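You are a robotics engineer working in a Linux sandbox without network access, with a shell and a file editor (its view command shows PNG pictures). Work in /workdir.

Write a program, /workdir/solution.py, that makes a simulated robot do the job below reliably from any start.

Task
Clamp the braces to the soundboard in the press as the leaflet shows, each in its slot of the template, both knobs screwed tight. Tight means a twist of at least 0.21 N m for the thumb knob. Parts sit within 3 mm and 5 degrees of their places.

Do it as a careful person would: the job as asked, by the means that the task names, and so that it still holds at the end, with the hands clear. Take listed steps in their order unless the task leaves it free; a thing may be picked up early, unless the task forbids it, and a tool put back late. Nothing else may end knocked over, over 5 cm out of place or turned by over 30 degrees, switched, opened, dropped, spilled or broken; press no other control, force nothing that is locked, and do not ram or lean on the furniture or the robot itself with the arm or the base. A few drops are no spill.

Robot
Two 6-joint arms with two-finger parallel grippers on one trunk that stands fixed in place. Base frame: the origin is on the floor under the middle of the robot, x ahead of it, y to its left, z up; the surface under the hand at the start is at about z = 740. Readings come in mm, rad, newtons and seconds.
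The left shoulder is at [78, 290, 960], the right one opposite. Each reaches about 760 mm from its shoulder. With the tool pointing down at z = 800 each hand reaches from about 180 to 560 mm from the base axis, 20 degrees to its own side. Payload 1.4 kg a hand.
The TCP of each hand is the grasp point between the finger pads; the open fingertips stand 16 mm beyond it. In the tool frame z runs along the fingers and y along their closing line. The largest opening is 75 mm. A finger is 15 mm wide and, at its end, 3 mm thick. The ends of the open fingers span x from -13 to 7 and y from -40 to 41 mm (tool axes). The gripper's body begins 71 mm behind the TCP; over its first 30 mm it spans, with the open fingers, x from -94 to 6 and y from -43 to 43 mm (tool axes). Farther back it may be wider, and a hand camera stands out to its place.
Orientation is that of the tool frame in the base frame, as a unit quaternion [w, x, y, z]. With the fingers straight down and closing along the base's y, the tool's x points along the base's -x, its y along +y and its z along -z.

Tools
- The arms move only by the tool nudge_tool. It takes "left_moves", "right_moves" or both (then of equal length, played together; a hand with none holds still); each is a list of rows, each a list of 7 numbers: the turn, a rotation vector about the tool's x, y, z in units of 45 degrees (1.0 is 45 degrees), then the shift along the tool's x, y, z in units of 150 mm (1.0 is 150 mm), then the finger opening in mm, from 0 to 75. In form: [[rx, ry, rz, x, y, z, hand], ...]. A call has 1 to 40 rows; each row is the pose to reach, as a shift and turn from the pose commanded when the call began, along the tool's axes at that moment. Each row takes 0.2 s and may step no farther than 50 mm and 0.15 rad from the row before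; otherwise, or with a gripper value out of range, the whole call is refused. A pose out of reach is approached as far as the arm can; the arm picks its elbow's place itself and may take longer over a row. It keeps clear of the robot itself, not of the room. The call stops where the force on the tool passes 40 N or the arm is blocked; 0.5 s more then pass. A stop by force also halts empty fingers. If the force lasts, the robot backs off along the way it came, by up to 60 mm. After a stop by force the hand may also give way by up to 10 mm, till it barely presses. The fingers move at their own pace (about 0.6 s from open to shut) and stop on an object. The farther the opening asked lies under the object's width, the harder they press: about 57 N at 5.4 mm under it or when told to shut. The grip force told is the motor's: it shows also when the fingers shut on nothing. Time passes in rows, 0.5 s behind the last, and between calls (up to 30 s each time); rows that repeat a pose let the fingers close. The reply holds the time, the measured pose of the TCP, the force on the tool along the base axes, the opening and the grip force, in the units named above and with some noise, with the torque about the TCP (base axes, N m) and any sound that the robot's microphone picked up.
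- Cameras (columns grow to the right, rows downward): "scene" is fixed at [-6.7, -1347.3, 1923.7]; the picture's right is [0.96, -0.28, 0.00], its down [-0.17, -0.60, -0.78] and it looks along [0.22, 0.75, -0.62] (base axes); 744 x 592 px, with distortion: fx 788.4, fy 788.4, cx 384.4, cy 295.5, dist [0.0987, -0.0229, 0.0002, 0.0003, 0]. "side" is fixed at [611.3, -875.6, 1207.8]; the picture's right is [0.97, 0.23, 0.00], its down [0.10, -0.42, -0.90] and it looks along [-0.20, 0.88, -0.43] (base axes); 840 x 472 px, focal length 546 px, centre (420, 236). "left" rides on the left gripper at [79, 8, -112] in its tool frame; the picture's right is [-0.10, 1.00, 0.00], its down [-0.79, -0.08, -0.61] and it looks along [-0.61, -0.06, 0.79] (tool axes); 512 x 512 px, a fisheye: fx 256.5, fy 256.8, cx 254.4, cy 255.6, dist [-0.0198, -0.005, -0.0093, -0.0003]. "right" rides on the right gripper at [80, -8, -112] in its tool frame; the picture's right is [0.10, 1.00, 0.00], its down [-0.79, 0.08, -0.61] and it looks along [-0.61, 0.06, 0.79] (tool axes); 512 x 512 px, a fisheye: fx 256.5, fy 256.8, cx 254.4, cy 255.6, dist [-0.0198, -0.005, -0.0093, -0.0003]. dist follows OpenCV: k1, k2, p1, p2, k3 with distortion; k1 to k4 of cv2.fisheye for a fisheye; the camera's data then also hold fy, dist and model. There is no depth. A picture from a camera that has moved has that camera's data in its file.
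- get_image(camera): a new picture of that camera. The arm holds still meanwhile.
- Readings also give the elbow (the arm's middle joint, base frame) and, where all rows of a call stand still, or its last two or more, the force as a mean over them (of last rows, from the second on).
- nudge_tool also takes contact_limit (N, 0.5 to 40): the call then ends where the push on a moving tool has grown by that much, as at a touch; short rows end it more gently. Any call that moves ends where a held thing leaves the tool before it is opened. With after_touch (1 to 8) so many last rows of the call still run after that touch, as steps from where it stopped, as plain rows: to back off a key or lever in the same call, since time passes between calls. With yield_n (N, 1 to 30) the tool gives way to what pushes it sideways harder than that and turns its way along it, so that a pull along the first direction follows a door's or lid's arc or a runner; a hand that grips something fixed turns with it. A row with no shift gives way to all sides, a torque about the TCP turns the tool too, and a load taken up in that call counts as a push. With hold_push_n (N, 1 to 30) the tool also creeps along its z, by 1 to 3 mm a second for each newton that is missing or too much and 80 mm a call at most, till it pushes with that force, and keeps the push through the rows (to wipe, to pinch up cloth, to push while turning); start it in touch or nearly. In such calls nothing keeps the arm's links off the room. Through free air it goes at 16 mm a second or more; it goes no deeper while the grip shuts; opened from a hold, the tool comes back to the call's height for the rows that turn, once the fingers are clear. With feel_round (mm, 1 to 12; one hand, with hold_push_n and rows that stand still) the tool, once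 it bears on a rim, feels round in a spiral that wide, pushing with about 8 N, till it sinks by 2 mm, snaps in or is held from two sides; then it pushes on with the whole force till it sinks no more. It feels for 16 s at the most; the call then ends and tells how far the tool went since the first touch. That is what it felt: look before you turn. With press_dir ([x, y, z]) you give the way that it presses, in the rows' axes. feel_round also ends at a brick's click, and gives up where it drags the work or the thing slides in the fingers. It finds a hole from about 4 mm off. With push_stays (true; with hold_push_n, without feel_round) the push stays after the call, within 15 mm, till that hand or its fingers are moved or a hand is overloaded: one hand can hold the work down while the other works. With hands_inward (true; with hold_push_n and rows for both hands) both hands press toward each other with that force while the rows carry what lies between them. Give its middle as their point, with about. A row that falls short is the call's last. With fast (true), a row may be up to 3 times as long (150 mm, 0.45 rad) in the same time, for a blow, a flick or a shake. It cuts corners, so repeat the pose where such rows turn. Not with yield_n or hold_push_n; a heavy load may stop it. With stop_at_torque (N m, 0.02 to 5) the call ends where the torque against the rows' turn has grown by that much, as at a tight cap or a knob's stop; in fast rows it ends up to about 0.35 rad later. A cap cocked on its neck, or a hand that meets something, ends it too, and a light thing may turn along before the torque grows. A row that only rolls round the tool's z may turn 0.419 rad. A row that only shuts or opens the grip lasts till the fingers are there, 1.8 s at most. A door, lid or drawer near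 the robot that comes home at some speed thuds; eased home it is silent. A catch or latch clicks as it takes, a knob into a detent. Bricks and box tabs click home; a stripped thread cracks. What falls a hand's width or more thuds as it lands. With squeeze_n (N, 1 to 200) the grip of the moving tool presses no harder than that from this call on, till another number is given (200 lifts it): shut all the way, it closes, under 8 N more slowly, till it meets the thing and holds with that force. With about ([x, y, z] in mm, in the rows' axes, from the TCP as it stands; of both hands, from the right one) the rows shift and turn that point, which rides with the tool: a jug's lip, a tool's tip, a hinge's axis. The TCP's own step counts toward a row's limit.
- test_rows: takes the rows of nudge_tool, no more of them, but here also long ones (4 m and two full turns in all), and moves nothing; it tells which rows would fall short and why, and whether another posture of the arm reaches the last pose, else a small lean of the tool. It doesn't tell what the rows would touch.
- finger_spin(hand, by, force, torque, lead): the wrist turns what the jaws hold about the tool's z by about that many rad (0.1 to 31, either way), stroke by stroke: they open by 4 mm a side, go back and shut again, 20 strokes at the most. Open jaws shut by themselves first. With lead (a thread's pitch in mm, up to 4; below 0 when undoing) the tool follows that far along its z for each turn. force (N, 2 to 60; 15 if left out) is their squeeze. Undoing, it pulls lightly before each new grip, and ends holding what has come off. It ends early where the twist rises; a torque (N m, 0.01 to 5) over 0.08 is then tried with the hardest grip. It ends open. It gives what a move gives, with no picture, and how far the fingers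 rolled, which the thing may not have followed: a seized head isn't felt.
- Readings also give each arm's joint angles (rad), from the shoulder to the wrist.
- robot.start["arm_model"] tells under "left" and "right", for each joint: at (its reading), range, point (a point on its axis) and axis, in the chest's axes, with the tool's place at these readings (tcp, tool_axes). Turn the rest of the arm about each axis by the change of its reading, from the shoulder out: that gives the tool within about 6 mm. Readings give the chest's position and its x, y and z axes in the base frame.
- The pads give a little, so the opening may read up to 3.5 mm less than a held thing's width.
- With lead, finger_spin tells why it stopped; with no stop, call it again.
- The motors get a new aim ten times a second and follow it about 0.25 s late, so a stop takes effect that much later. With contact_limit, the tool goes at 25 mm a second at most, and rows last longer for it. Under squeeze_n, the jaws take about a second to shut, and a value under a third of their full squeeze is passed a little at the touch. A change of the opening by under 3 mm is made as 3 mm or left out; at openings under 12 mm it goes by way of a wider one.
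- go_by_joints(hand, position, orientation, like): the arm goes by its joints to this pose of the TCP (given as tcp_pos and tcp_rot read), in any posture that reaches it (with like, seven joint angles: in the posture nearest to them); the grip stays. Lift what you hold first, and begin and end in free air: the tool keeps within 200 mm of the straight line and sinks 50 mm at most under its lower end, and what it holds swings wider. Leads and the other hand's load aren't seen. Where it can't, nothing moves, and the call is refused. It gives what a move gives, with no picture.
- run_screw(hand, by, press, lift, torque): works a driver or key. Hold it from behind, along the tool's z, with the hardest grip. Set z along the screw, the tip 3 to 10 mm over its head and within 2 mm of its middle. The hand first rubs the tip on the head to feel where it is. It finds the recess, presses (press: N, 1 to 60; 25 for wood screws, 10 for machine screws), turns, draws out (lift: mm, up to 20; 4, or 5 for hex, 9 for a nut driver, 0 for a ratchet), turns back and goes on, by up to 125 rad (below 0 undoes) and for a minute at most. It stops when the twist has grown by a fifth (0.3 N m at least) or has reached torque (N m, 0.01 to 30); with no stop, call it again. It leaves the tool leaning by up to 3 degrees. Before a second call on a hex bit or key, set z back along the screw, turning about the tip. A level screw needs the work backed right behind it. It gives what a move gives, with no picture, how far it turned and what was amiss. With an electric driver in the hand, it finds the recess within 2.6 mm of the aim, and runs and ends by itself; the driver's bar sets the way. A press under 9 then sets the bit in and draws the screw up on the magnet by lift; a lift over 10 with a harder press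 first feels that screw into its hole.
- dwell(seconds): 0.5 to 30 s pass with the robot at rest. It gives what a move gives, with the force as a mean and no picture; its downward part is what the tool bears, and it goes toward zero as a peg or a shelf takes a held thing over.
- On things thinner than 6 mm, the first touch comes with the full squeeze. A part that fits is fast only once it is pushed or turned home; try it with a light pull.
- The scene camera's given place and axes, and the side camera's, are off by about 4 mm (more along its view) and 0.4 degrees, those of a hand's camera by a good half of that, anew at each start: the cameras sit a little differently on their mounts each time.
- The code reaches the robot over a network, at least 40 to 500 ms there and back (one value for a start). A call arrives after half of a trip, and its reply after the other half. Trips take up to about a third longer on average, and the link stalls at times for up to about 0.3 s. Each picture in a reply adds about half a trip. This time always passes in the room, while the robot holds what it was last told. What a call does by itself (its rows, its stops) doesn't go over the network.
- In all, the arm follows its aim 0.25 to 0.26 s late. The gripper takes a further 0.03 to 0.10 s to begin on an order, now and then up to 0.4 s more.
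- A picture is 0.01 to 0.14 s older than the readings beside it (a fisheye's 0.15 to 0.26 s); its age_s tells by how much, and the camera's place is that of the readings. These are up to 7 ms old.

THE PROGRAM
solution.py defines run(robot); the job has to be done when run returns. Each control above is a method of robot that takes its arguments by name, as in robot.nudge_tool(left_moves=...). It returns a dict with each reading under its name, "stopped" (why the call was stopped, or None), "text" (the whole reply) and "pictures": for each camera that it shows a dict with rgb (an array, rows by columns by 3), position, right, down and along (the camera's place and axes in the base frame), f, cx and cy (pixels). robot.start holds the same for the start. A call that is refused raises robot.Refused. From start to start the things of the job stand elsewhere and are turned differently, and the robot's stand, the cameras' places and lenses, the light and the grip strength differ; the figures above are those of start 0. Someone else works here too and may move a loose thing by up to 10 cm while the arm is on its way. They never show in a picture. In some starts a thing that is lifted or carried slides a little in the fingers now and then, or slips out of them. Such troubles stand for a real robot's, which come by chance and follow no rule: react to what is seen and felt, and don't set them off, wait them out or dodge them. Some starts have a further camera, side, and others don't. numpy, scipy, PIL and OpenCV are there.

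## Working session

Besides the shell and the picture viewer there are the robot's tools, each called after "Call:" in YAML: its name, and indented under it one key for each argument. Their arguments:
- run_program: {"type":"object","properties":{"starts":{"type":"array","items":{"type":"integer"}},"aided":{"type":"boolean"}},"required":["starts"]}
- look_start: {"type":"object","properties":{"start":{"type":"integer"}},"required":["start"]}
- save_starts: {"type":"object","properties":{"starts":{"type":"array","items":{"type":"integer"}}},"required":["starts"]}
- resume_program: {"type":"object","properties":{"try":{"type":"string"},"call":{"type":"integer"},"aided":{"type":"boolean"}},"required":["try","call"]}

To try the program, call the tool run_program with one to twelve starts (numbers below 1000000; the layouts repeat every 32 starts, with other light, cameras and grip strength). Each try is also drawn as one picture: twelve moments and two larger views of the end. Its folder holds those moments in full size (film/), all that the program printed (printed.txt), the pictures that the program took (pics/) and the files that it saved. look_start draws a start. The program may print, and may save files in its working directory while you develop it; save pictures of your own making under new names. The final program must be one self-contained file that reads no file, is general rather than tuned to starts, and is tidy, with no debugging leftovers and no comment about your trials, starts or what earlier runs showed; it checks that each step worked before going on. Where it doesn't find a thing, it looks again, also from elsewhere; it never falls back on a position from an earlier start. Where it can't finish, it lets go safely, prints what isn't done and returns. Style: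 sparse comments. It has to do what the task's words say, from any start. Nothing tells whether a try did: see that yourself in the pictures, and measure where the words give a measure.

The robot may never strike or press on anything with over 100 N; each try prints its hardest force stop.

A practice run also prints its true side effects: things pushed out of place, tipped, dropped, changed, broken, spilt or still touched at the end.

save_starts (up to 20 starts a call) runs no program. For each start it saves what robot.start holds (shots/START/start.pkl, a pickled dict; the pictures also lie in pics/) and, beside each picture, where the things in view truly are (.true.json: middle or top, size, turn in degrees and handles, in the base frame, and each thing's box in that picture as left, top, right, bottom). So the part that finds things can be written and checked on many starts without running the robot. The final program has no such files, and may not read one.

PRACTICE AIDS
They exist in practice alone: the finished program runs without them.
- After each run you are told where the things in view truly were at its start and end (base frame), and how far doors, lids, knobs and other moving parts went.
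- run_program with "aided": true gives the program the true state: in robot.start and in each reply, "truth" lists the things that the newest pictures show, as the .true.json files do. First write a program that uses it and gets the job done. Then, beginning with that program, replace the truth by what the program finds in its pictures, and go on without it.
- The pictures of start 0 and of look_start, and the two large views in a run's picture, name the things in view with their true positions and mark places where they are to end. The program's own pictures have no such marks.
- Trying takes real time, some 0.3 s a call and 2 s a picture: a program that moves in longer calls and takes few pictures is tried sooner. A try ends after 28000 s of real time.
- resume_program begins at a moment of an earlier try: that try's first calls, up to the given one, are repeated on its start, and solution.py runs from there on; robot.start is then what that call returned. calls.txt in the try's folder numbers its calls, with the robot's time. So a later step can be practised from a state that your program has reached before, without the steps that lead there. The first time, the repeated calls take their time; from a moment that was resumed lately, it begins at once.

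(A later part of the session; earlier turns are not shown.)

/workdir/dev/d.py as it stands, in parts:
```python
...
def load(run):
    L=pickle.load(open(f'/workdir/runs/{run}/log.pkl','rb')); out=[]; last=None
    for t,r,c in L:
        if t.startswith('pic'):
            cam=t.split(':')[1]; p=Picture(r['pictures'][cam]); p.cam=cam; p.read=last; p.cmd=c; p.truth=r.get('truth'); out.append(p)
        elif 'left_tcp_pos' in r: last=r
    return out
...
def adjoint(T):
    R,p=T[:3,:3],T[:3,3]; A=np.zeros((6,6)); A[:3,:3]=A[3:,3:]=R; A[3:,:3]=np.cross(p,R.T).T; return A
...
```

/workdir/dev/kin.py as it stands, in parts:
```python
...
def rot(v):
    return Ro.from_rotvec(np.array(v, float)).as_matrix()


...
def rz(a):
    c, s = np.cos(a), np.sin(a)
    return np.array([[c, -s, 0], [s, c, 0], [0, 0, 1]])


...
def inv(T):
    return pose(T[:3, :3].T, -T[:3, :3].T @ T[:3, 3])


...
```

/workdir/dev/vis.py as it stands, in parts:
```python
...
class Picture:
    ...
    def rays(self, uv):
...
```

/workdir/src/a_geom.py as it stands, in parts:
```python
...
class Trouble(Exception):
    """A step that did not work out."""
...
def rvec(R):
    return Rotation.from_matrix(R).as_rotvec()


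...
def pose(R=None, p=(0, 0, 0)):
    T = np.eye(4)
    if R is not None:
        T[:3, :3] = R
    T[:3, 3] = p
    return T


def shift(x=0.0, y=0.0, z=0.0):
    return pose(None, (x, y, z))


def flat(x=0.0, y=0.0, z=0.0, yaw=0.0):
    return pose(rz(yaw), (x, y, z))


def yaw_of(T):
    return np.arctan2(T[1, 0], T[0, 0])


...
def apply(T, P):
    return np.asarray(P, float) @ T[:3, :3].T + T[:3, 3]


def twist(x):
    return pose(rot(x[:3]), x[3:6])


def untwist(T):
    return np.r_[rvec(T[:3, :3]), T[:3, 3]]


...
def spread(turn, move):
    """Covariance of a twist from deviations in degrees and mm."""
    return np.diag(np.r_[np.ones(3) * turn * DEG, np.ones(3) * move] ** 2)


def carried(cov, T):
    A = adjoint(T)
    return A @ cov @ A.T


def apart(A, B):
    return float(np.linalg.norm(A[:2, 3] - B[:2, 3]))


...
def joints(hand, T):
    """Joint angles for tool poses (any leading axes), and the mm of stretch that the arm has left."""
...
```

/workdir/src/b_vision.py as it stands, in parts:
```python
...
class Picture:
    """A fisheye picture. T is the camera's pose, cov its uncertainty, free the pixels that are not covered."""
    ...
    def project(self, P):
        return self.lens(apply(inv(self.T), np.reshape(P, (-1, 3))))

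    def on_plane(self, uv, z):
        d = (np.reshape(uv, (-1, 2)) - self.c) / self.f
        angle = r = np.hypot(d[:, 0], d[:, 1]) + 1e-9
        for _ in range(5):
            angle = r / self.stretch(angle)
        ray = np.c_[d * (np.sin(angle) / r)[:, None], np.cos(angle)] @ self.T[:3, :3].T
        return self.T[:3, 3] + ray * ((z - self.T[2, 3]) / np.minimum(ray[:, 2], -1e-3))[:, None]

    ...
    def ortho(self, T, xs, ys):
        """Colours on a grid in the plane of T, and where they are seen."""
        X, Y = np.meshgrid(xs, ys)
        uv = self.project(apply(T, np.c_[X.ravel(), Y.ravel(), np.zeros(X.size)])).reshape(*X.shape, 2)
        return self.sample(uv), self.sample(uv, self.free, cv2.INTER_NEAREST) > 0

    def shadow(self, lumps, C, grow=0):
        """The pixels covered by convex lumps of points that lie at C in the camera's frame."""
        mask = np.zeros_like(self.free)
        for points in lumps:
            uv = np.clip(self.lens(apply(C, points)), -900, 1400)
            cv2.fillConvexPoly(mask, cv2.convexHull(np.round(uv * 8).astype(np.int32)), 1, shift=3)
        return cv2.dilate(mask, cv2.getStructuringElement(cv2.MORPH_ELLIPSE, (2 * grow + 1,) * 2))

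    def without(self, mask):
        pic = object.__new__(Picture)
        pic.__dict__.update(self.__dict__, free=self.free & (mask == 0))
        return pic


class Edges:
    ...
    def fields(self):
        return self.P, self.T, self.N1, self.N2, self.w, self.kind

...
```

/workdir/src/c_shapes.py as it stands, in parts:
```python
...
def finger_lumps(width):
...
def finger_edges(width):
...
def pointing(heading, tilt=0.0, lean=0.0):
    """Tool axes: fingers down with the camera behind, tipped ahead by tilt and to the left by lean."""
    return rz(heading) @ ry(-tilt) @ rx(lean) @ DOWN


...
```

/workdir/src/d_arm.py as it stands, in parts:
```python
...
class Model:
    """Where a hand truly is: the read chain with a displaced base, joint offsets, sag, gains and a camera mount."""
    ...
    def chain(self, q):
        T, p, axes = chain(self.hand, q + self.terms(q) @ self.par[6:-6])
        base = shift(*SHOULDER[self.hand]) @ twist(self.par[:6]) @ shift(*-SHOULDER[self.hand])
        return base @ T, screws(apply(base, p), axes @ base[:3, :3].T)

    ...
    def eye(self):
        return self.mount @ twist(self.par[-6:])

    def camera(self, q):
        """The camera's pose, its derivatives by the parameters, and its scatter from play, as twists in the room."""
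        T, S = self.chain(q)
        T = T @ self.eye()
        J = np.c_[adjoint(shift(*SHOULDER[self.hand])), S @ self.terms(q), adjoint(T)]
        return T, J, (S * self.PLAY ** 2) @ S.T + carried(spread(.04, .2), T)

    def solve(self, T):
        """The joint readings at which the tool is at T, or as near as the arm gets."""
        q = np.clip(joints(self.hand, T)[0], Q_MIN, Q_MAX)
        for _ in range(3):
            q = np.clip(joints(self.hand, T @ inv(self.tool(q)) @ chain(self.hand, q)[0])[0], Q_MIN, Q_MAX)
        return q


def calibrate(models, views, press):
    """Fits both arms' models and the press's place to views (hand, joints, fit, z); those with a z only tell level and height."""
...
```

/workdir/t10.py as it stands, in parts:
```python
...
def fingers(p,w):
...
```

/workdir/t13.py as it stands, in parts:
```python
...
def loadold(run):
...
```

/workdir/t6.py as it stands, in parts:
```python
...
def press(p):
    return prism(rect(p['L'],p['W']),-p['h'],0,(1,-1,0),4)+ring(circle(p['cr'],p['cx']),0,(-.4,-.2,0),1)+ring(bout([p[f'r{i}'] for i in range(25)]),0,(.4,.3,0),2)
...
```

View /workdir/v1.png

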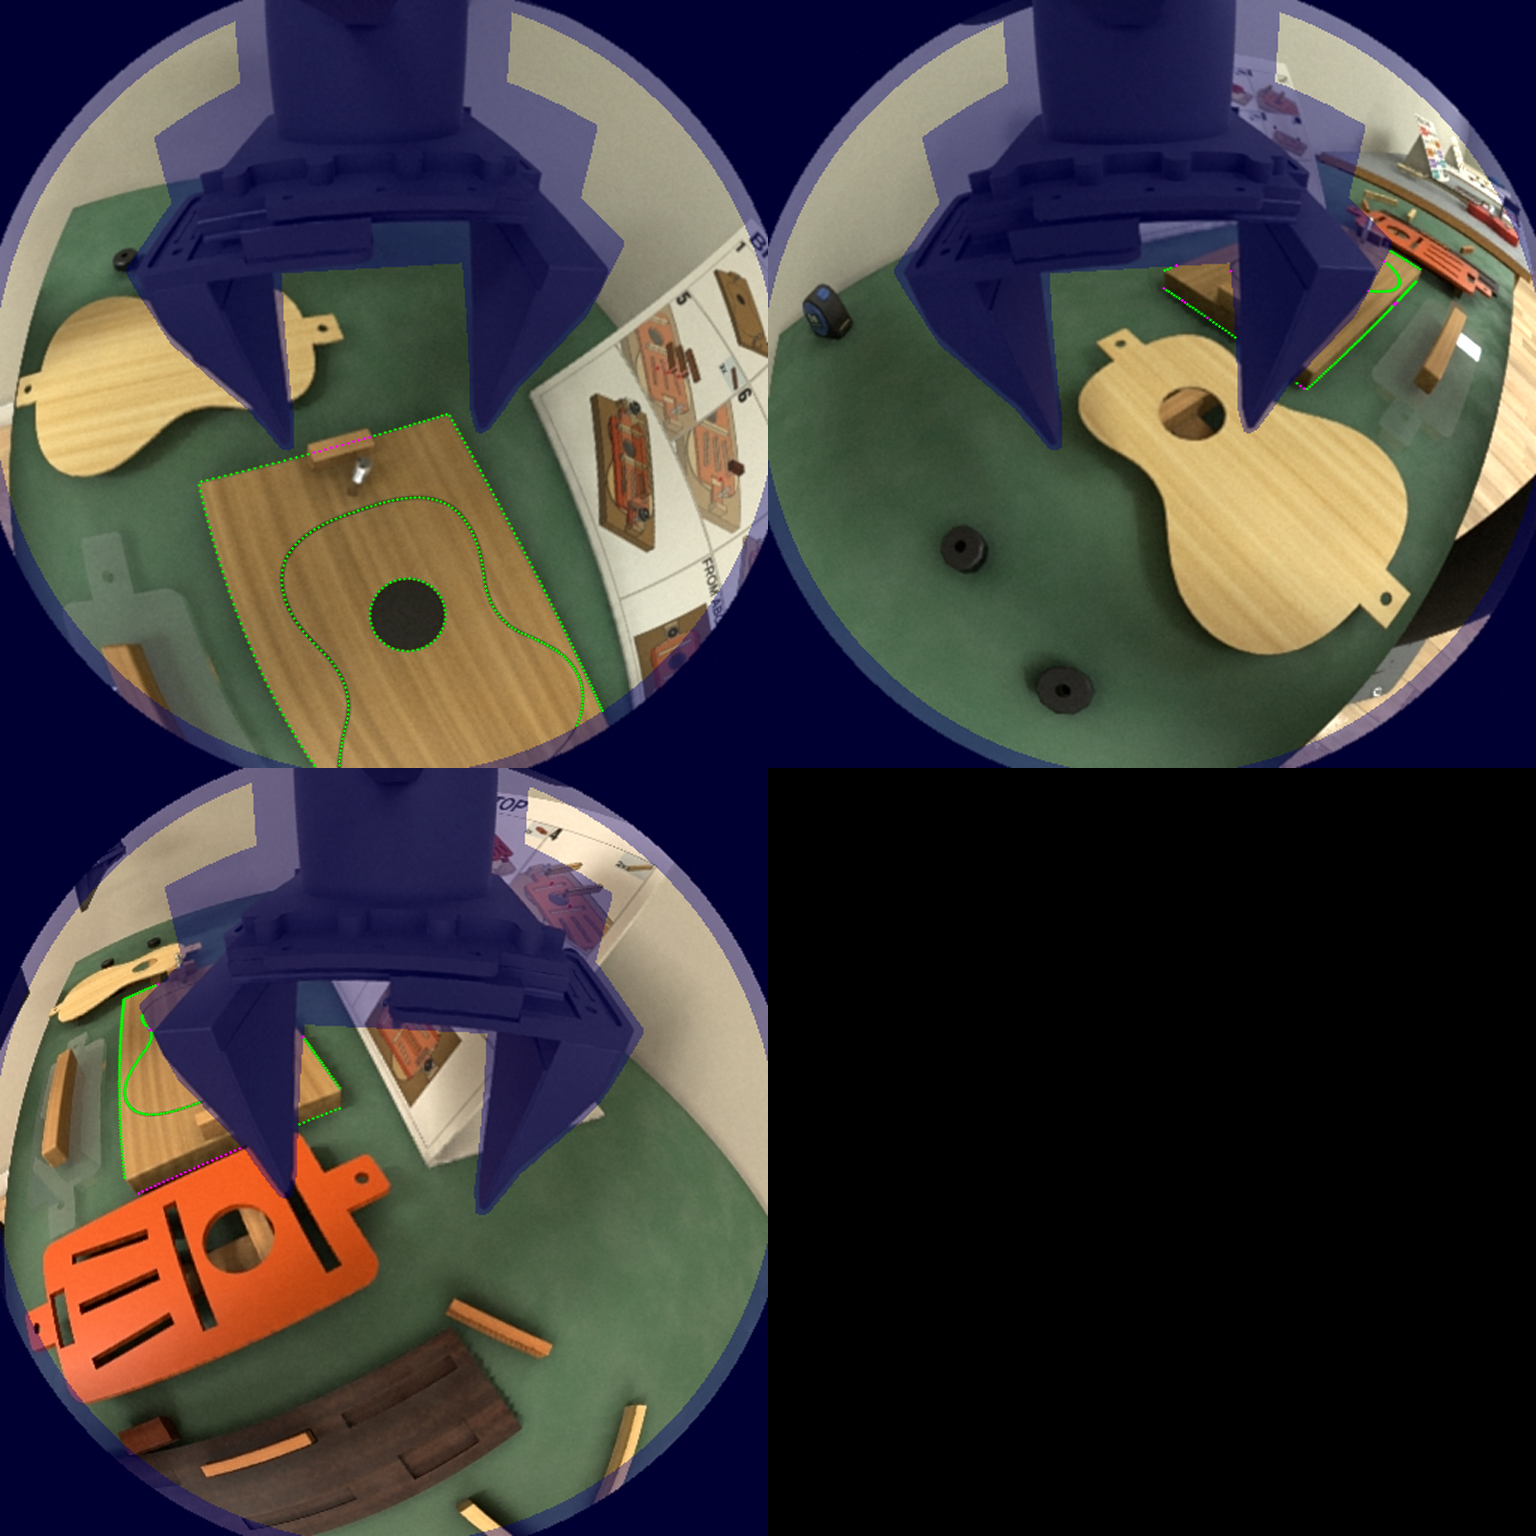

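```bash
cd /workdir; cat >> src/d_arm.py <<'E'


class Slipped(Trouble):
    """The fingers no longer hold what they held."""


class Arm:
    """Moves one arm by its joints and leads each of them past its friction."""
    SCATTER = np.array([.2, .25, .25, .15, .1, .1]) * DEG
    SUBSETS = [np.array(s, bool) for s in itertools.product((0, 1), repeat=6)]

    def __init__(self, robot, hand):
        self.robot, self.hand, self.model = robot, hand, Model(hand)
        self.lead = np.array([[.35, 1.2, 1.0, .7, .7, .75]] * 2) * DEG
        self.opening, self.load, self.fingers = 75.0, None, []
        self.note(robot.start)
        self.aim = self.q.copy()

    def note(self, reply):
        q = np.array(reply[self.hand + '_joint angles'], float)[[0, 1, 3, 4, 5, 6]]
        T, points, axes = chain(self.hand, q)
        J = np.cross(axes, T[:3, 3] - points).T
        miss = reply[self.hand + '_tcp_pos'] - T[:3, 3]
        self.q = q + np.linalg.solve(J.T @ J + np.eye(6) * 300 ** 2, J.T @ miss)
        self.width = float(reply[self.hand + '_width'])

    def tool(self):
        return self.model.tool(self.q)

    def anchor(self):
        """Sets the commanded pose to the present one; only in free air."""
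        q = np.clip(self.q, Q_MIN, Q_MAX)
        T = chain(self.hand, q)[0]
        x, y, z, w = Rotation.from_matrix(T[:3, :3]).as_quat().tolist()
        self.note(self.robot.go_by_joints(hand=self.hand, position=T[:3, 3].tolist(), orientation=[w, x, y, z], like=np.insert(q, 2, 0).tolist()))
        self.aim = q

    def send(self, aims, pace=1.0, **options):
        """Plays joint aims, with rows in between where a step would be too long."""
        path, last = [], self.aim
        for aim in np.clip(aims, Q_MIN, Q_MAX):
            poses = [chain(self.hand, q)[0] for q in np.linspace(last, aim, 5)]
            steps = np.array([untwist(inv(a) @ b) for a, b in zip(poses, poses[1:])])
            n = 4 * max(np.linalg.norm(steps[:, :3], axis=1).max() / .135, np.linalg.norm(steps[:, 3:], axis=1).max() / 44) / pace
            path += list(np.linspace(last, aim, int(n) + 2)[1:])
            last = aim
        while path:
            back, rows = inv(chain(self.hand, self.aim)[0]), []
            for q in path[:40]:
                x = untwist(back @ chain(self.hand, q)[0])
                if np.linalg.norm(x[:3]) > 2.9:
                    break
                rows.append([*(x[:3] / (45 * DEG)).tolist(), *(x[3:] / 150).tolist(), float(self.opening)])
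            reply = self.robot.nudge_tool(**{self.hand + '_moves': rows}, **options)
            self.note(reply)
            self.aim, path = path[len(rows) - 1], path[len(rows):]
            if reply['stopped'] or 'out of reach' in reply['text']:
                self.aim = self.q.copy()
                raise Trouble(f"the {self.hand} arm was stopped: {reply['stopped'] or 'out of reach'}")

    def rest_aim(self, q):
        return q + (self.lead[1] - self.lead[0]) / 2

    def led(self, q, way):
        """The aim that drags the joints to q while they move the given way."""
        return np.where(way > 0, q + self.lead[1], np.where(way < 0, q - self.lead[0], self.rest_aim(q)))

    def follow(self, path, pace=1.0, learn=True):
        """Moves through joint waypoints with the friction taken up beforehand."""
        aims, last = [], self.q
        for q in path:
            way = np.sign(q - last) * (np.abs(q - last) > .02 * DEG)
            aims += [self.led(last + (q - last) * .02, way), self.led(q, way)]
            last = q
        self.send(aims + [aims[-1], self.rest_aim(last)], pace)
        if learn:
            for j in np.flatnonzero(way):
                side = int(way[j] > 0)
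                short = (last[j] - self.q[j]) * way[j]
                self.lead[side, j] = np.clip(self.lead[side, j] + np.clip(.6 * short, -.3 * DEG, .4 * DEG), .05 * DEG, 2.8 * DEG)

    def line(self, T, step=25.0):
        start = self.tool()
        turn, move = rvec(T[:3, :3] @ start[:3, :3].T), T[:3, 3] - start[:3, 3]
        n = 1 + int(max(np.linalg.norm(move) / step, np.linalg.norm(turn) / .2))
        return [self.model.solve(pose(rot(turn * k / n) @ start[:3, :3], start[:3, 3] + move * k / n)) for k in range(1, n + 1)]

    def correction(self, goal, point, weights):
        """The joint step that best brings the tool to a goal at a point, by those joints that are fine enough; and the weighted error."""
        T, S = self.model.chain(self.q)
        at = apply(T, point)
        W = np.asarray(weights, float) / [DEG, DEG, DEG, 1, 1, 1]
        error = W * np.r_[rvec(goal[:3, :3] @ T[:3, :3].T), apply(goal, point) - at]
        J = W[:, None] * (adjoint(shift(*-at)) @ S)
        best = error @ error, np.zeros(6)
        for use in self.SUBSETS[1:]:
            step = np.zeros(6)
            step[use] = np.linalg.solve(J[:, use].T @ J[:, use] + np.eye(use.sum()) * 20, J[:, use].T @ error)
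            step = np.clip(self.q + step, Q_MIN, Q_MAX) - self.q
            cost = np.sum((error - J @ step) ** 2) + np.sum((J[:, use] * self.SCATTER[use]) ** 2) * .7
            best = min(best, (cost, step), key=lambda c: c[0])
        return best[1], float(np.linalg.norm(error))

    def settle(self, goal, within=1.0, point=(0, 0, 12), weights=(.5, .5, .7, 1, 1, .6), tries=6):
        for _ in range(tries):
            step, error = self.correction(goal, point, weights)
            if error < within or not step.any():
                break
            self.follow([self.q + step], .3)

    def grip(self, opening, **options):
        self.opening = float(np.clip(opening, 0, 75))
        self.send([self.aim] * 2, **options)

    def look(self):
        """A picture from this hand's camera, with the gripper masked."""
        pic = Picture(self.robot.get_image(camera=self.hand)['pictures'][self.hand])
        pic.q, pic.hand = self.q.copy(), self.hand
        if self.width > 70 and len(self.fingers) < 7:
            self.learn_mount(pic)
        self.place_camera(pic)
        return pic.without(pic.shadow(finger_lumps(self.width) + BODY, inv(self.model.mount), 2))

    def place_camera(self, pic):
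        pic.T, J, scatter = self.model.camera(pic.q)
        pic.cov = J @ self.model.cov @ J.T + scatter

    def learn_mount(self, pic):
        mount = MOUNT[self.hand]
        fit = Fit(pic, finger_edges(self.width), inv(mount), carried(spread(.2, 1.7), mount))
        if fit.share > .7:
            self.fingers.append(untwist(mount @ fit.C))
            self.model.mount = inv(twist(np.median(self.fingers, 0))) @ mount
E
cat > src/e_find.py <<'E'


# Finding things

def table_green(pic):
    img = pic.img[pic.free > 0]
    green = img[(img[:, 1] > 1.2 * img[:, 0]) & (img[:, 1] > 1.05 * img[:, 2])]
    return np.median(green, 0) if len(green) > 300 else np.array([55.0, 85.0, 60.0])


def ramp(value, middle, half):
    return np.clip((value - middle) / half, -1, 1)


def orange(img, green):
    return ramp((img[..., 0] - img[..., 1]) / (img[..., 0] + img[..., 1] + 30), .24, .06)


def wooden(img, green):
    return np.minimum(ramp((img[..., 0] - img[..., 1]) / green[1], .12, .12), -orange(img, green))


def stencil(shape, yaw, cell):
    """Weights that like the shape's colour within its outline and dislike it around and in its holes."""
    half = int((np.linalg.norm(shape.outline, axis=1).max() + 16) / cell)

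    def filled(polys):
        mask = np.zeros((2 * half + 1,) * 2, np.uint8)
        cv2.fillPoly(mask, [np.round((p @ rz(yaw)[:2, :2].T / cell + half) * 8).astype(np.int32) for p in polys], 1, shift=3)
        return mask

    body, holes = filled([shape.outline]), filled(shape.holes)
    around = cv2.dilate(body, np.ones((7, 7), np.uint8)) - body
    return sum(k * m.astype(np.float32) / max(1, m.sum()) for k, m in ((.5, body - holes), (-.35, around), (-.15, holes)))


def guesses(pic, shape, z, cue, count=4, cell=4.0):
    """The most likely level poses of a large thing that stands at height z."""
    xs, ys = np.arange(100, 900, cell), np.arange(-760, 760, cell)
    img, seen = pic.ortho(shift(z=z + shape.top), xs, ys)
    votes = (cue(img, table_green(pic)) * seen).astype(np.float32)
    found = []
    for yaw in np.arange(0, 360, 6) * DEG:
        _, score, _, (i, j) = cv2.minMaxLoc(cv2.filter2D(votes, -1, stencil(shape, yaw, cell), borderType=cv2.BORDER_CONSTANT))
        found.append((score, flat(xs[i], ys[j], z, yaw)))
    best = []
    for score, X in sorted(found, key=lambda f: -f[0]):
        if score > .3 and all(apart(X, B) > 25 or abs(yaw_of(inv(B) @ X)) > 20 * DEG for B in best):
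            best.append(X)
    return best[:count]


def fit_at(pic, edges, X, doubt):
    """Fits edges near the pose X in the room; the fit's X is the pose as this arm's model sees it."""
    fit = Fit(pic, edges, inv(pic.T) @ X, doubt + carried(pic.cov, inv(X)))
    fit.X = pic.T @ fit.C
    return fit


def on_table(move, turn, height=.3):
    return spread(np.array([.1, .1, turn]), np.array([move, move, height]))


def levelled(X, z):
    return flat(X[0, 3], X[1, 3], z, yaw_of(X))


def search(pic, shape, z, cue):
    fits = [fit_at(pic, shape.edges, X, on_table(5, 3)) for X in guesses(pic, shape, z, cue)]
    fits = [f for f in fits if f.share > .55 and f.good > .25 * len(shape.edges.P) / 2]
    return max(fits, key=lambda f: f.good * f.share, default=None)
E
cat > t14.py <<'E'
import sys; sys.path.insert(0,'dev')
from e import *
from t13 import loadold
for run in ('004_start2','004_start23'):
    P=loadold(run); models={h:Model(h) for h in SIDE}; t0=time.time()
    for p in P[::5]:
        m=models[p.hand]; p.free&=1-p.shadow(finger_lumps(75)+BODY,inv(m.mount),2)
        p.T,J,sc=m.camera(p.q); p.cov=J@m.cov@J.T+sc
        out=[]
        for sh,z,cue in ((PRESS,764,wooden),(BOARD,764,wooden),(TEMPLATE,764,orange),(CAUL,740,wooden)):
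            f=search(p,sh,z,cue); out.append('%-28s'%('-' if f is None else f'{f.X[0,3]:.0f},{f.X[1,3]:.0f},{f.X[2,3]:.0f} {yaw_of(f.X)/DEG:.0f} {f.good} {f.share:.2f}'))
        print(p.hand[0],*out,table_green(p))
    print(time.time()-t0)
E
python3 t14.py; cat > t15.py <<'E'
import sys; sys.path.insert(0,'dev')
from d import *
d=pickle.load(open('shots/0/start.pkl','rb')); a,b=Picture(d['pictures']['scene']),Picture(d['pictures']['side'])
A=np.zeros((3,3));B=np.zeros(3)
for p,uv in((a,(262,203)),(b,(364,132))):
    r=p.T[:3,:3]@p.rays(np.array(uv,float))[0]; N=np.eye(3)-np.outer(r,r); A+=N; B+=N@p.T[:3,3]
c=np.linalg.solve(A,B); print(c, a.on_plane([[340,470],[338,428],[202,478]],c[2]))
for z in (860,840,820): print(b.project([c[0],c[1],z]))
E
python3 t15.py
```

```text
l 487,33,766 88 333 0.97       355,315,756 -4 193 0.75      -                            -                            [50. 62. 44.]
l 485,27,764 88 441 0.97       -                            -                            320,28,738 91 404 0.92       [49. 61. 42.]
l 487,24,760 88 465 0.97       -                            -                            -                            [50. 61. 43.]
l 484,26,769 88 426 0.95       -                            -                            -                            [57. 70. 49.]
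l 489,27,763 88 486 0.97       -                            -                            324,28,736 91 340 0.96       [58. 71. 51.]
l -                            349,315,765 -4 319 0.93      -                            317,34,743 91 270 0.92       [61. 75. 53.]
l -                            351,325,758 -3 301 0.84      -                            -                            [59. 73. 51.]
r 480,43,760 87 467 0.96       -                            -                            313,49,743 -90 342 0.95      [50. 64. 48.]
r 484,46,763 87 499 0.96       -                            -                            -                            [55. 71. 54.]
r 483,46,764 87 477 0.98       -                            -                            -                            [55. 71. 54.]
r 483,46,760 87 457 0.94       -                            396,-210,752 -2 317 0.60     317,52,744 90 268 0.96       [58. 76. 57.]
r 487,39,760 86 375 0.98       -                            396,-214,758 -3 539 0.97     -                            [56. 71. 54.]
r 501,41,768 87 348 0.99       -                            411,-212,761 -3 665 0.95     -                            [64. 82. 63.]
r 493,40,763 87 284 0.98       -                            404,-214,760 -3 634 0.94     -                            [52. 66. 50.]
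16.155298709869385
l 485,46,749 90 362 0.97       378,313,767 -1 232 0.95      -                            -                            [47. 62. 46.]
l 489,49,758 90 462 0.97       -                            -                            316,39,738 91 404 0.93       [49. 65. 48.]
l 490,49,766 90 438 0.97       -                            -                            316,40,741 -89 313 0.93      [43. 57. 42.]
l 491,47,756 91 471 0.97       -                            -                            -                            [52. 68. 51.]
l 487,48,759 90 464 0.97       -                            -                            314,37,738 91 335 0.96       [47. 63. 47.]
l -                            378,319,760 -1 353 0.99      -                            316,38,723 -88 275 0.90      [46. 62. 45.]
l -                            373,312,760 -1 356 1.00      -                            -                            [57. 76. 56.]
r 488,61,774 92 465 0.98       -                            -                            316,45,741 -87 347 0.96      [49. 61. 43.]
r 492,55,773 92 483 0.95       -                            435,-200,762 4 237 0.78      -                            [59. 73. 52.]
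r 491,57,776 92 456 0.97       -                            -                            -                            [53. 65. 47.]
r 494,59,777 92 477 0.97       -                            -                            323,45,745 92 271 0.96       [54. 68. 48.]
r 489,54,775 92 368 0.99       -                            431,-200,764 3 601 0.97      -                            [51. 64. 46.]
r 489,45,772 92 312 0.99       -                            431,-209,769 3 636 0.89      -                            [57. 71. 52.]
r -                            -                            427,-203,770 4 615 0.92      -                            [51. 63. 45.]
14.652381181716919
[178.2  383.53 866.  ] [[ 164.02 -498.49  866.  ]
 [ 182.76 -406.71  866.  ]
 [ -58.9  -448.72  866.  ]]
[[363.89 134.67]]
[[364.25 142.59]]
[[364.59 150.42]]
```

```bash
cd /workdir; df -h /workdir | tail -1; ls runs/006_start23 runs/006_start23/pics | head -30; sed -i 's/(img\[:, 1\] > 1.2 \* img\[:, 0\])/(img[:, 1] > 1.12 * img[:, 0])/' src/e_find.py
cat > src/f_bench.py <<'E'


# The bench

class Thing:
    def __init__(self, shape, X):
        self.shape, self.X = shape, X

    def boxes(self):
        B = self.shape.boxes
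        centres = apply(self.X, np.c_[B[:, :2], B[:, 4]])
        return np.c_[centres[:, :2], np.full(len(B), yaw_of(self.X)), B[:, 2:4], centres[:, 2]]


PLINTH = np.array([[0, 0, 0, 170, 400, 895]])


def clearance(points, boxes, floor=TABLE):
    """The least distance of points from the floor and from upright boxes (x, y, yaw, half length, half width, top)."""
    d = points[:, None, :2] - boxes[:, :2]
    c, s = np.cos(boxes[:, 2]), np.sin(boxes[:, 2])
    outside = np.stack([np.abs(d[..., 0] * c + d[..., 1] * s) - boxes[:, 3], np.abs(d[..., 1] * c - d[..., 0] * s) - boxes[:, 4], points[:, 2:] - boxes[:, 5]])
    gap = np.linalg.norm(np.maximum(outside, 0), axis=0) + np.minimum(outside.max(0), 0)
    return min(gap.min(initial=1e3), points[:, 2].min() - floor)


def hand_points(opening):
    return np.vstack(finger_lumps(opening) + BODY + [CAMERA])


def bearing(hand, point):
    return np.arctan2(point[1] - SHOULDER[hand][1], point[0] - SHOULDER[hand][0])


class Bench:
    """What is known of the table, and how the arms get about and look at it."""

    def __init__(self, robot):
        self.arms = {hand: Arm(robot, hand) for hand in SIDE}
        self.things, self.views, self.press, self.busy = [], [], None, None

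    def boxes(self, but=()):
        return np.vstack([PLINTH] + [t.boxes() for t in self.things if t not in but])

    def arm(self, hand):
        """The arm that is to work now; the other one makes room."""
        if self.busy not in (None, hand):
            self.park(self.arms[self.busy])
        self.busy = hand
        return self.arms[hand]

    def park(self, arm):
        side = SIDE[arm.hand]
        self.travel(arm, arm.model.solve(pose(pointing(side * 45 * DEG), (270, side * 510, 940))))

    def travel(self, arm, q, pace=1.0):
        """Goes to joint angles by a way that is high enough."""
        points = hand_points(arm.opening)
        if arm.load is not None:
            points = np.vstack([points, arm.load])
        boxes, floor = self.boxes(), TABLE + (35 if self.press else 80)

        def above(q, lift):
            return arm.model.solve(shift(z=lift) @ arm.model.tool(q)) if lift else q

        def room(q):
            return clearance(apply(arm.model.tool(q), points), boxes, floor)

        ends = [next((above(end, lift) for lift in range(0, 160, 10) if room(above(end, lift)) > 22), end) for end in (arm.q, q)]
        for lift in range(0, 150, 20):
            a, b = above(ends[0], lift), above(ends[1], lift)
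            if min(room(between) for between in np.linspace(a, b, 3 + int(np.abs(a - b).max() / .08))) > 18:
                break
        path, last = [], arm.q
        for q in (ends[0], a, b, ends[1], q):
            if np.abs(q - last).max() > 1e-4:
                way = np.sign(q - last) * (np.abs(q - last) > .5 * DEG)
                path.append(arm.led(q, way))
                last = q
        arm.send(path + path[-1:] + [arm.rest_aim(last)], pace)

    def view(self, arm, point, far=330.0, tilt=0.0, turn=0.0, lean=0.0):
        """Takes a picture of a point from that far off; angles in degrees from the arm's own direction."""
        heading = bearing(arm.hand, point)
        for angle in np.arange(tilt, 50, 5):
            R = pointing(heading, angle * DEG, lean * DEG) @ rz(-turn * DEG)
            T = pose(R, point - R @ (MOUNT[arm.hand][:3, 3] + far * np.array([-.17, 0, .985])))
            q, spare = joints(arm.hand, T)
            if spare > 10 and q[3] < Q_MAX[3] and clearance(apply(T, hand_points(75)), PLINTH) > 25:
                break
        self.travel(arm, arm.model.solve(T))
        return arm.look()

    def learn(self, pic, fit, z=None):
        self.views.append((pic.hand, pic.q, fit, z))
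        self.press.X = calibrate({hand: arm.model for hand, arm in self.arms.items()}, self.views, self.press.X)
        self.arms[pic.hand].place_camera(pic)
        fit.X = pic.T @ fit.C

    def find(self, arm, shape, z, cue, places):
        for place in places:
            pic = self.view(arm, np.array([*place, z]), 350, 10)
            fit = search(pic, shape, z, cue)
            if fit:
                return pic, fit
        raise Trouble(f'the {shape.name} is not to be seen')

    def find_press(self):
        """Finds the press, and calibrates both arms on views of it."""
        for arm in self.arms.values():
            arm.anchor()
            self.park(arm)
        for hand, side in SIDE.items():
            arm = self.arm(hand)
            places = [(x, y * side) for y in (30, 200, -130) for x in (520, 400, 620)]
            pic, fit = self.find(arm, PRESS, TABLE + 24, wooden, ([self.press.X[:2, 3]] if self.press else []) + places)
            if not self.press:
                self.press = Thing(PRESS, levelled(fit.X, TABLE + 24))
                self.things.append(self.press)
            self.learn(pic, fit)
            for far, tilt, turn, lean, y in ((270, 5, -65, 0, 0), (240, 25, -25, 18, -30), (250, 0, 0, 0, 80), (240, 30, 30, -18, 0), (270, 5, 65, 0, 30)):
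                pic = self.view(arm, self.press.X[:3, 3] + [0, y * side, 0], far, tilt, turn, lean)
                fit = fit_at(pic, PRESS.edges, self.press.X, on_table(1, .3))
                if fit.share > .7 and fit.good > 150:
                    self.learn(pic, fit)
E
cat > dev/hook.py <<'E'


import pickle, time, os, copy, traceback
np.set_printoptions(precision=2, suppress=True, linewidth=170)
REC = {'pics': [], 'calls': [], 'notes': []}
_look, _note = Arm.look, Arm.note
NOW = {'t': 0.0, 'call': 0, 'reply': None}


def say(*a):
    print(f"[{NOW['t']:.0f}s c{NOW['call']} p{len(REC['pics']) - 1}]", *a)


def look_(self):
    pic = _look(self)
    REC['pics'].append(dict(hand=self.hand, q=pic.q, T=pic.T, cov=pic.cov, width=self.width, mount=self.model.mount, eye=self.model.eye(),
                            f=pic.f, c=pic.c, k=pic.k, t=NOW['t'], call=NOW['call'], fits=[], truth=NOW.get('truth')))
    pic.rec = REC['pics'][-1]
    return pic


def note_(self, reply):
    _note(self, reply)
    NOW['t'], NOW['reply'] = reply['t'], reply
    REC['calls'].append((self.hand, reply['t'], self.q.copy(), getattr(self, 'aim', self.q).copy(), self.width, reply[self.hand + '_force']))
    for line in reply.get('text', '').split('\n'):
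        if 'sound' in line or 'heard' in line:
            say(line)


Arm.look, Arm.note = look_, note_
_fit = Fit.__init__


def fit_(self, pic, E, guess, cov, reach=None):
    _fit(self, pic, E, guess, cov, reach)
    if hasattr(pic, 'rec'):
        pic.rec['fits'].append(dict(E=[a.astype(np.float32) for a in E.fields()] if False else len(E.P), guess=guess, cov=cov, C=self.C, good=self.good, share=self.share))


Fit.__init__ = fit_


class Counted:
    def __init__(self, robot):
        self.robot, self.start, self.Refused = robot, robot.start, robot.Refused

    def __getattr__(self, name):
        f = getattr(self.robot, name)

        def call(**kw):
            r = f(**kw)
            NOW['call'] += 1
            if 'truth' in r:
                NOW['truth'] = r['truth']
            return r
        return call


def dump():
    pickle.dump(REC, open('rec.pkl', 'wb'))
E
cat > dev/x1.py <<'E'


def run(robot):
    b = Bench(Counted(robot))
    try:
        b.find_press()
        say('press', b.press.X[:3, 3], yaw_of(b.press.X) / DEG, len(b.views))
        X, Y = b.press.X[:2, 3]
        for hand, shape, cue in (('right', TEMPLATE, orange), ('left', BOARD, wooden)):
            arm, s = b.arm(hand), SIDE[hand]
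            pic, fit = b.find(arm, shape, 764, cue, [(X - 70, Y + s * 280)])
            b.learn(pic, fit, 764)
            say(shape.name, fit.X[:3, 3], yaw_of(fit.X) / DEG, fit.good, fit.share)
            REC[shape.name] = fit.X
            for dx, dy in ((-150, 200), (-150, 480), (110, 480), (110, 220)):
                b.view(arm, np.array([X + dx, Y + s * dy, 748]), 300)
            for h, a in b.arms.items():
                REC[h] = a.model.par
            REC['press'] = b.press.X
            # how well the arm settles
            rng = np.random.default_rng(0)
            for k in range(3):
                T = pose(pointing(bearing(hand, (X - 60, Y + s * 80)) + rng.uniform(-1, 1), rng.uniform(.2, .5)), (X - 60, Y + s * 80, 850) + rng.normal(0, 10, 3))
                b.travel(arm, arm.model.solve(shift(z=30) @ T))
                arm.follow(arm.line(T), .4)
                out = []
                for i in range(6):
                    step, err = arm.correction(T, (0, 0, 12), (.5, .5, .7, 1, 1, .6))
                    out.append(f"{err:.1f}{''.join(str(j + 1) for j in np.flatnonzero(step)).join('()')}")
                    if not step.any():
                        break
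                    arm.follow([arm.q + step], .3)
                say(*out, arm.tool()[:3, 3] - T[:3, 3])
            print(arm.lead / DEG)
    finally:
        dump()
E
cat > mk.sh <<'E'
#!/bin/bash
cd /workdir; if [ -n "$1" ]; then cat src/*.py dev/hook.py dev/$1.py > solution.py; else cat src/*.py > solution.py; fi; python3 -m py_compile solution.py && wc -l solution.py
E
chmod +x mk.sh; ./mk.sh x1
```

```text
/dev/vda        252G  1.8G   80G   3% /
runs/006_start23:
calls.txt
film
film.png
log.pkl
pics
printed.txt
solution.py

runs/006_start23/pics:
000_left.json
000_left.png
000_right.json
000_right.png
000_scene.json
000_scene.png
000_side.json
000_side.png
006_left.json
006_left.png
007_right.json
007_right.png
011_left.json
011_left.png
012_right.json
012_right.png
015_left.json
015_left.png
016_right.json
016_right.png
987 solution.py
```

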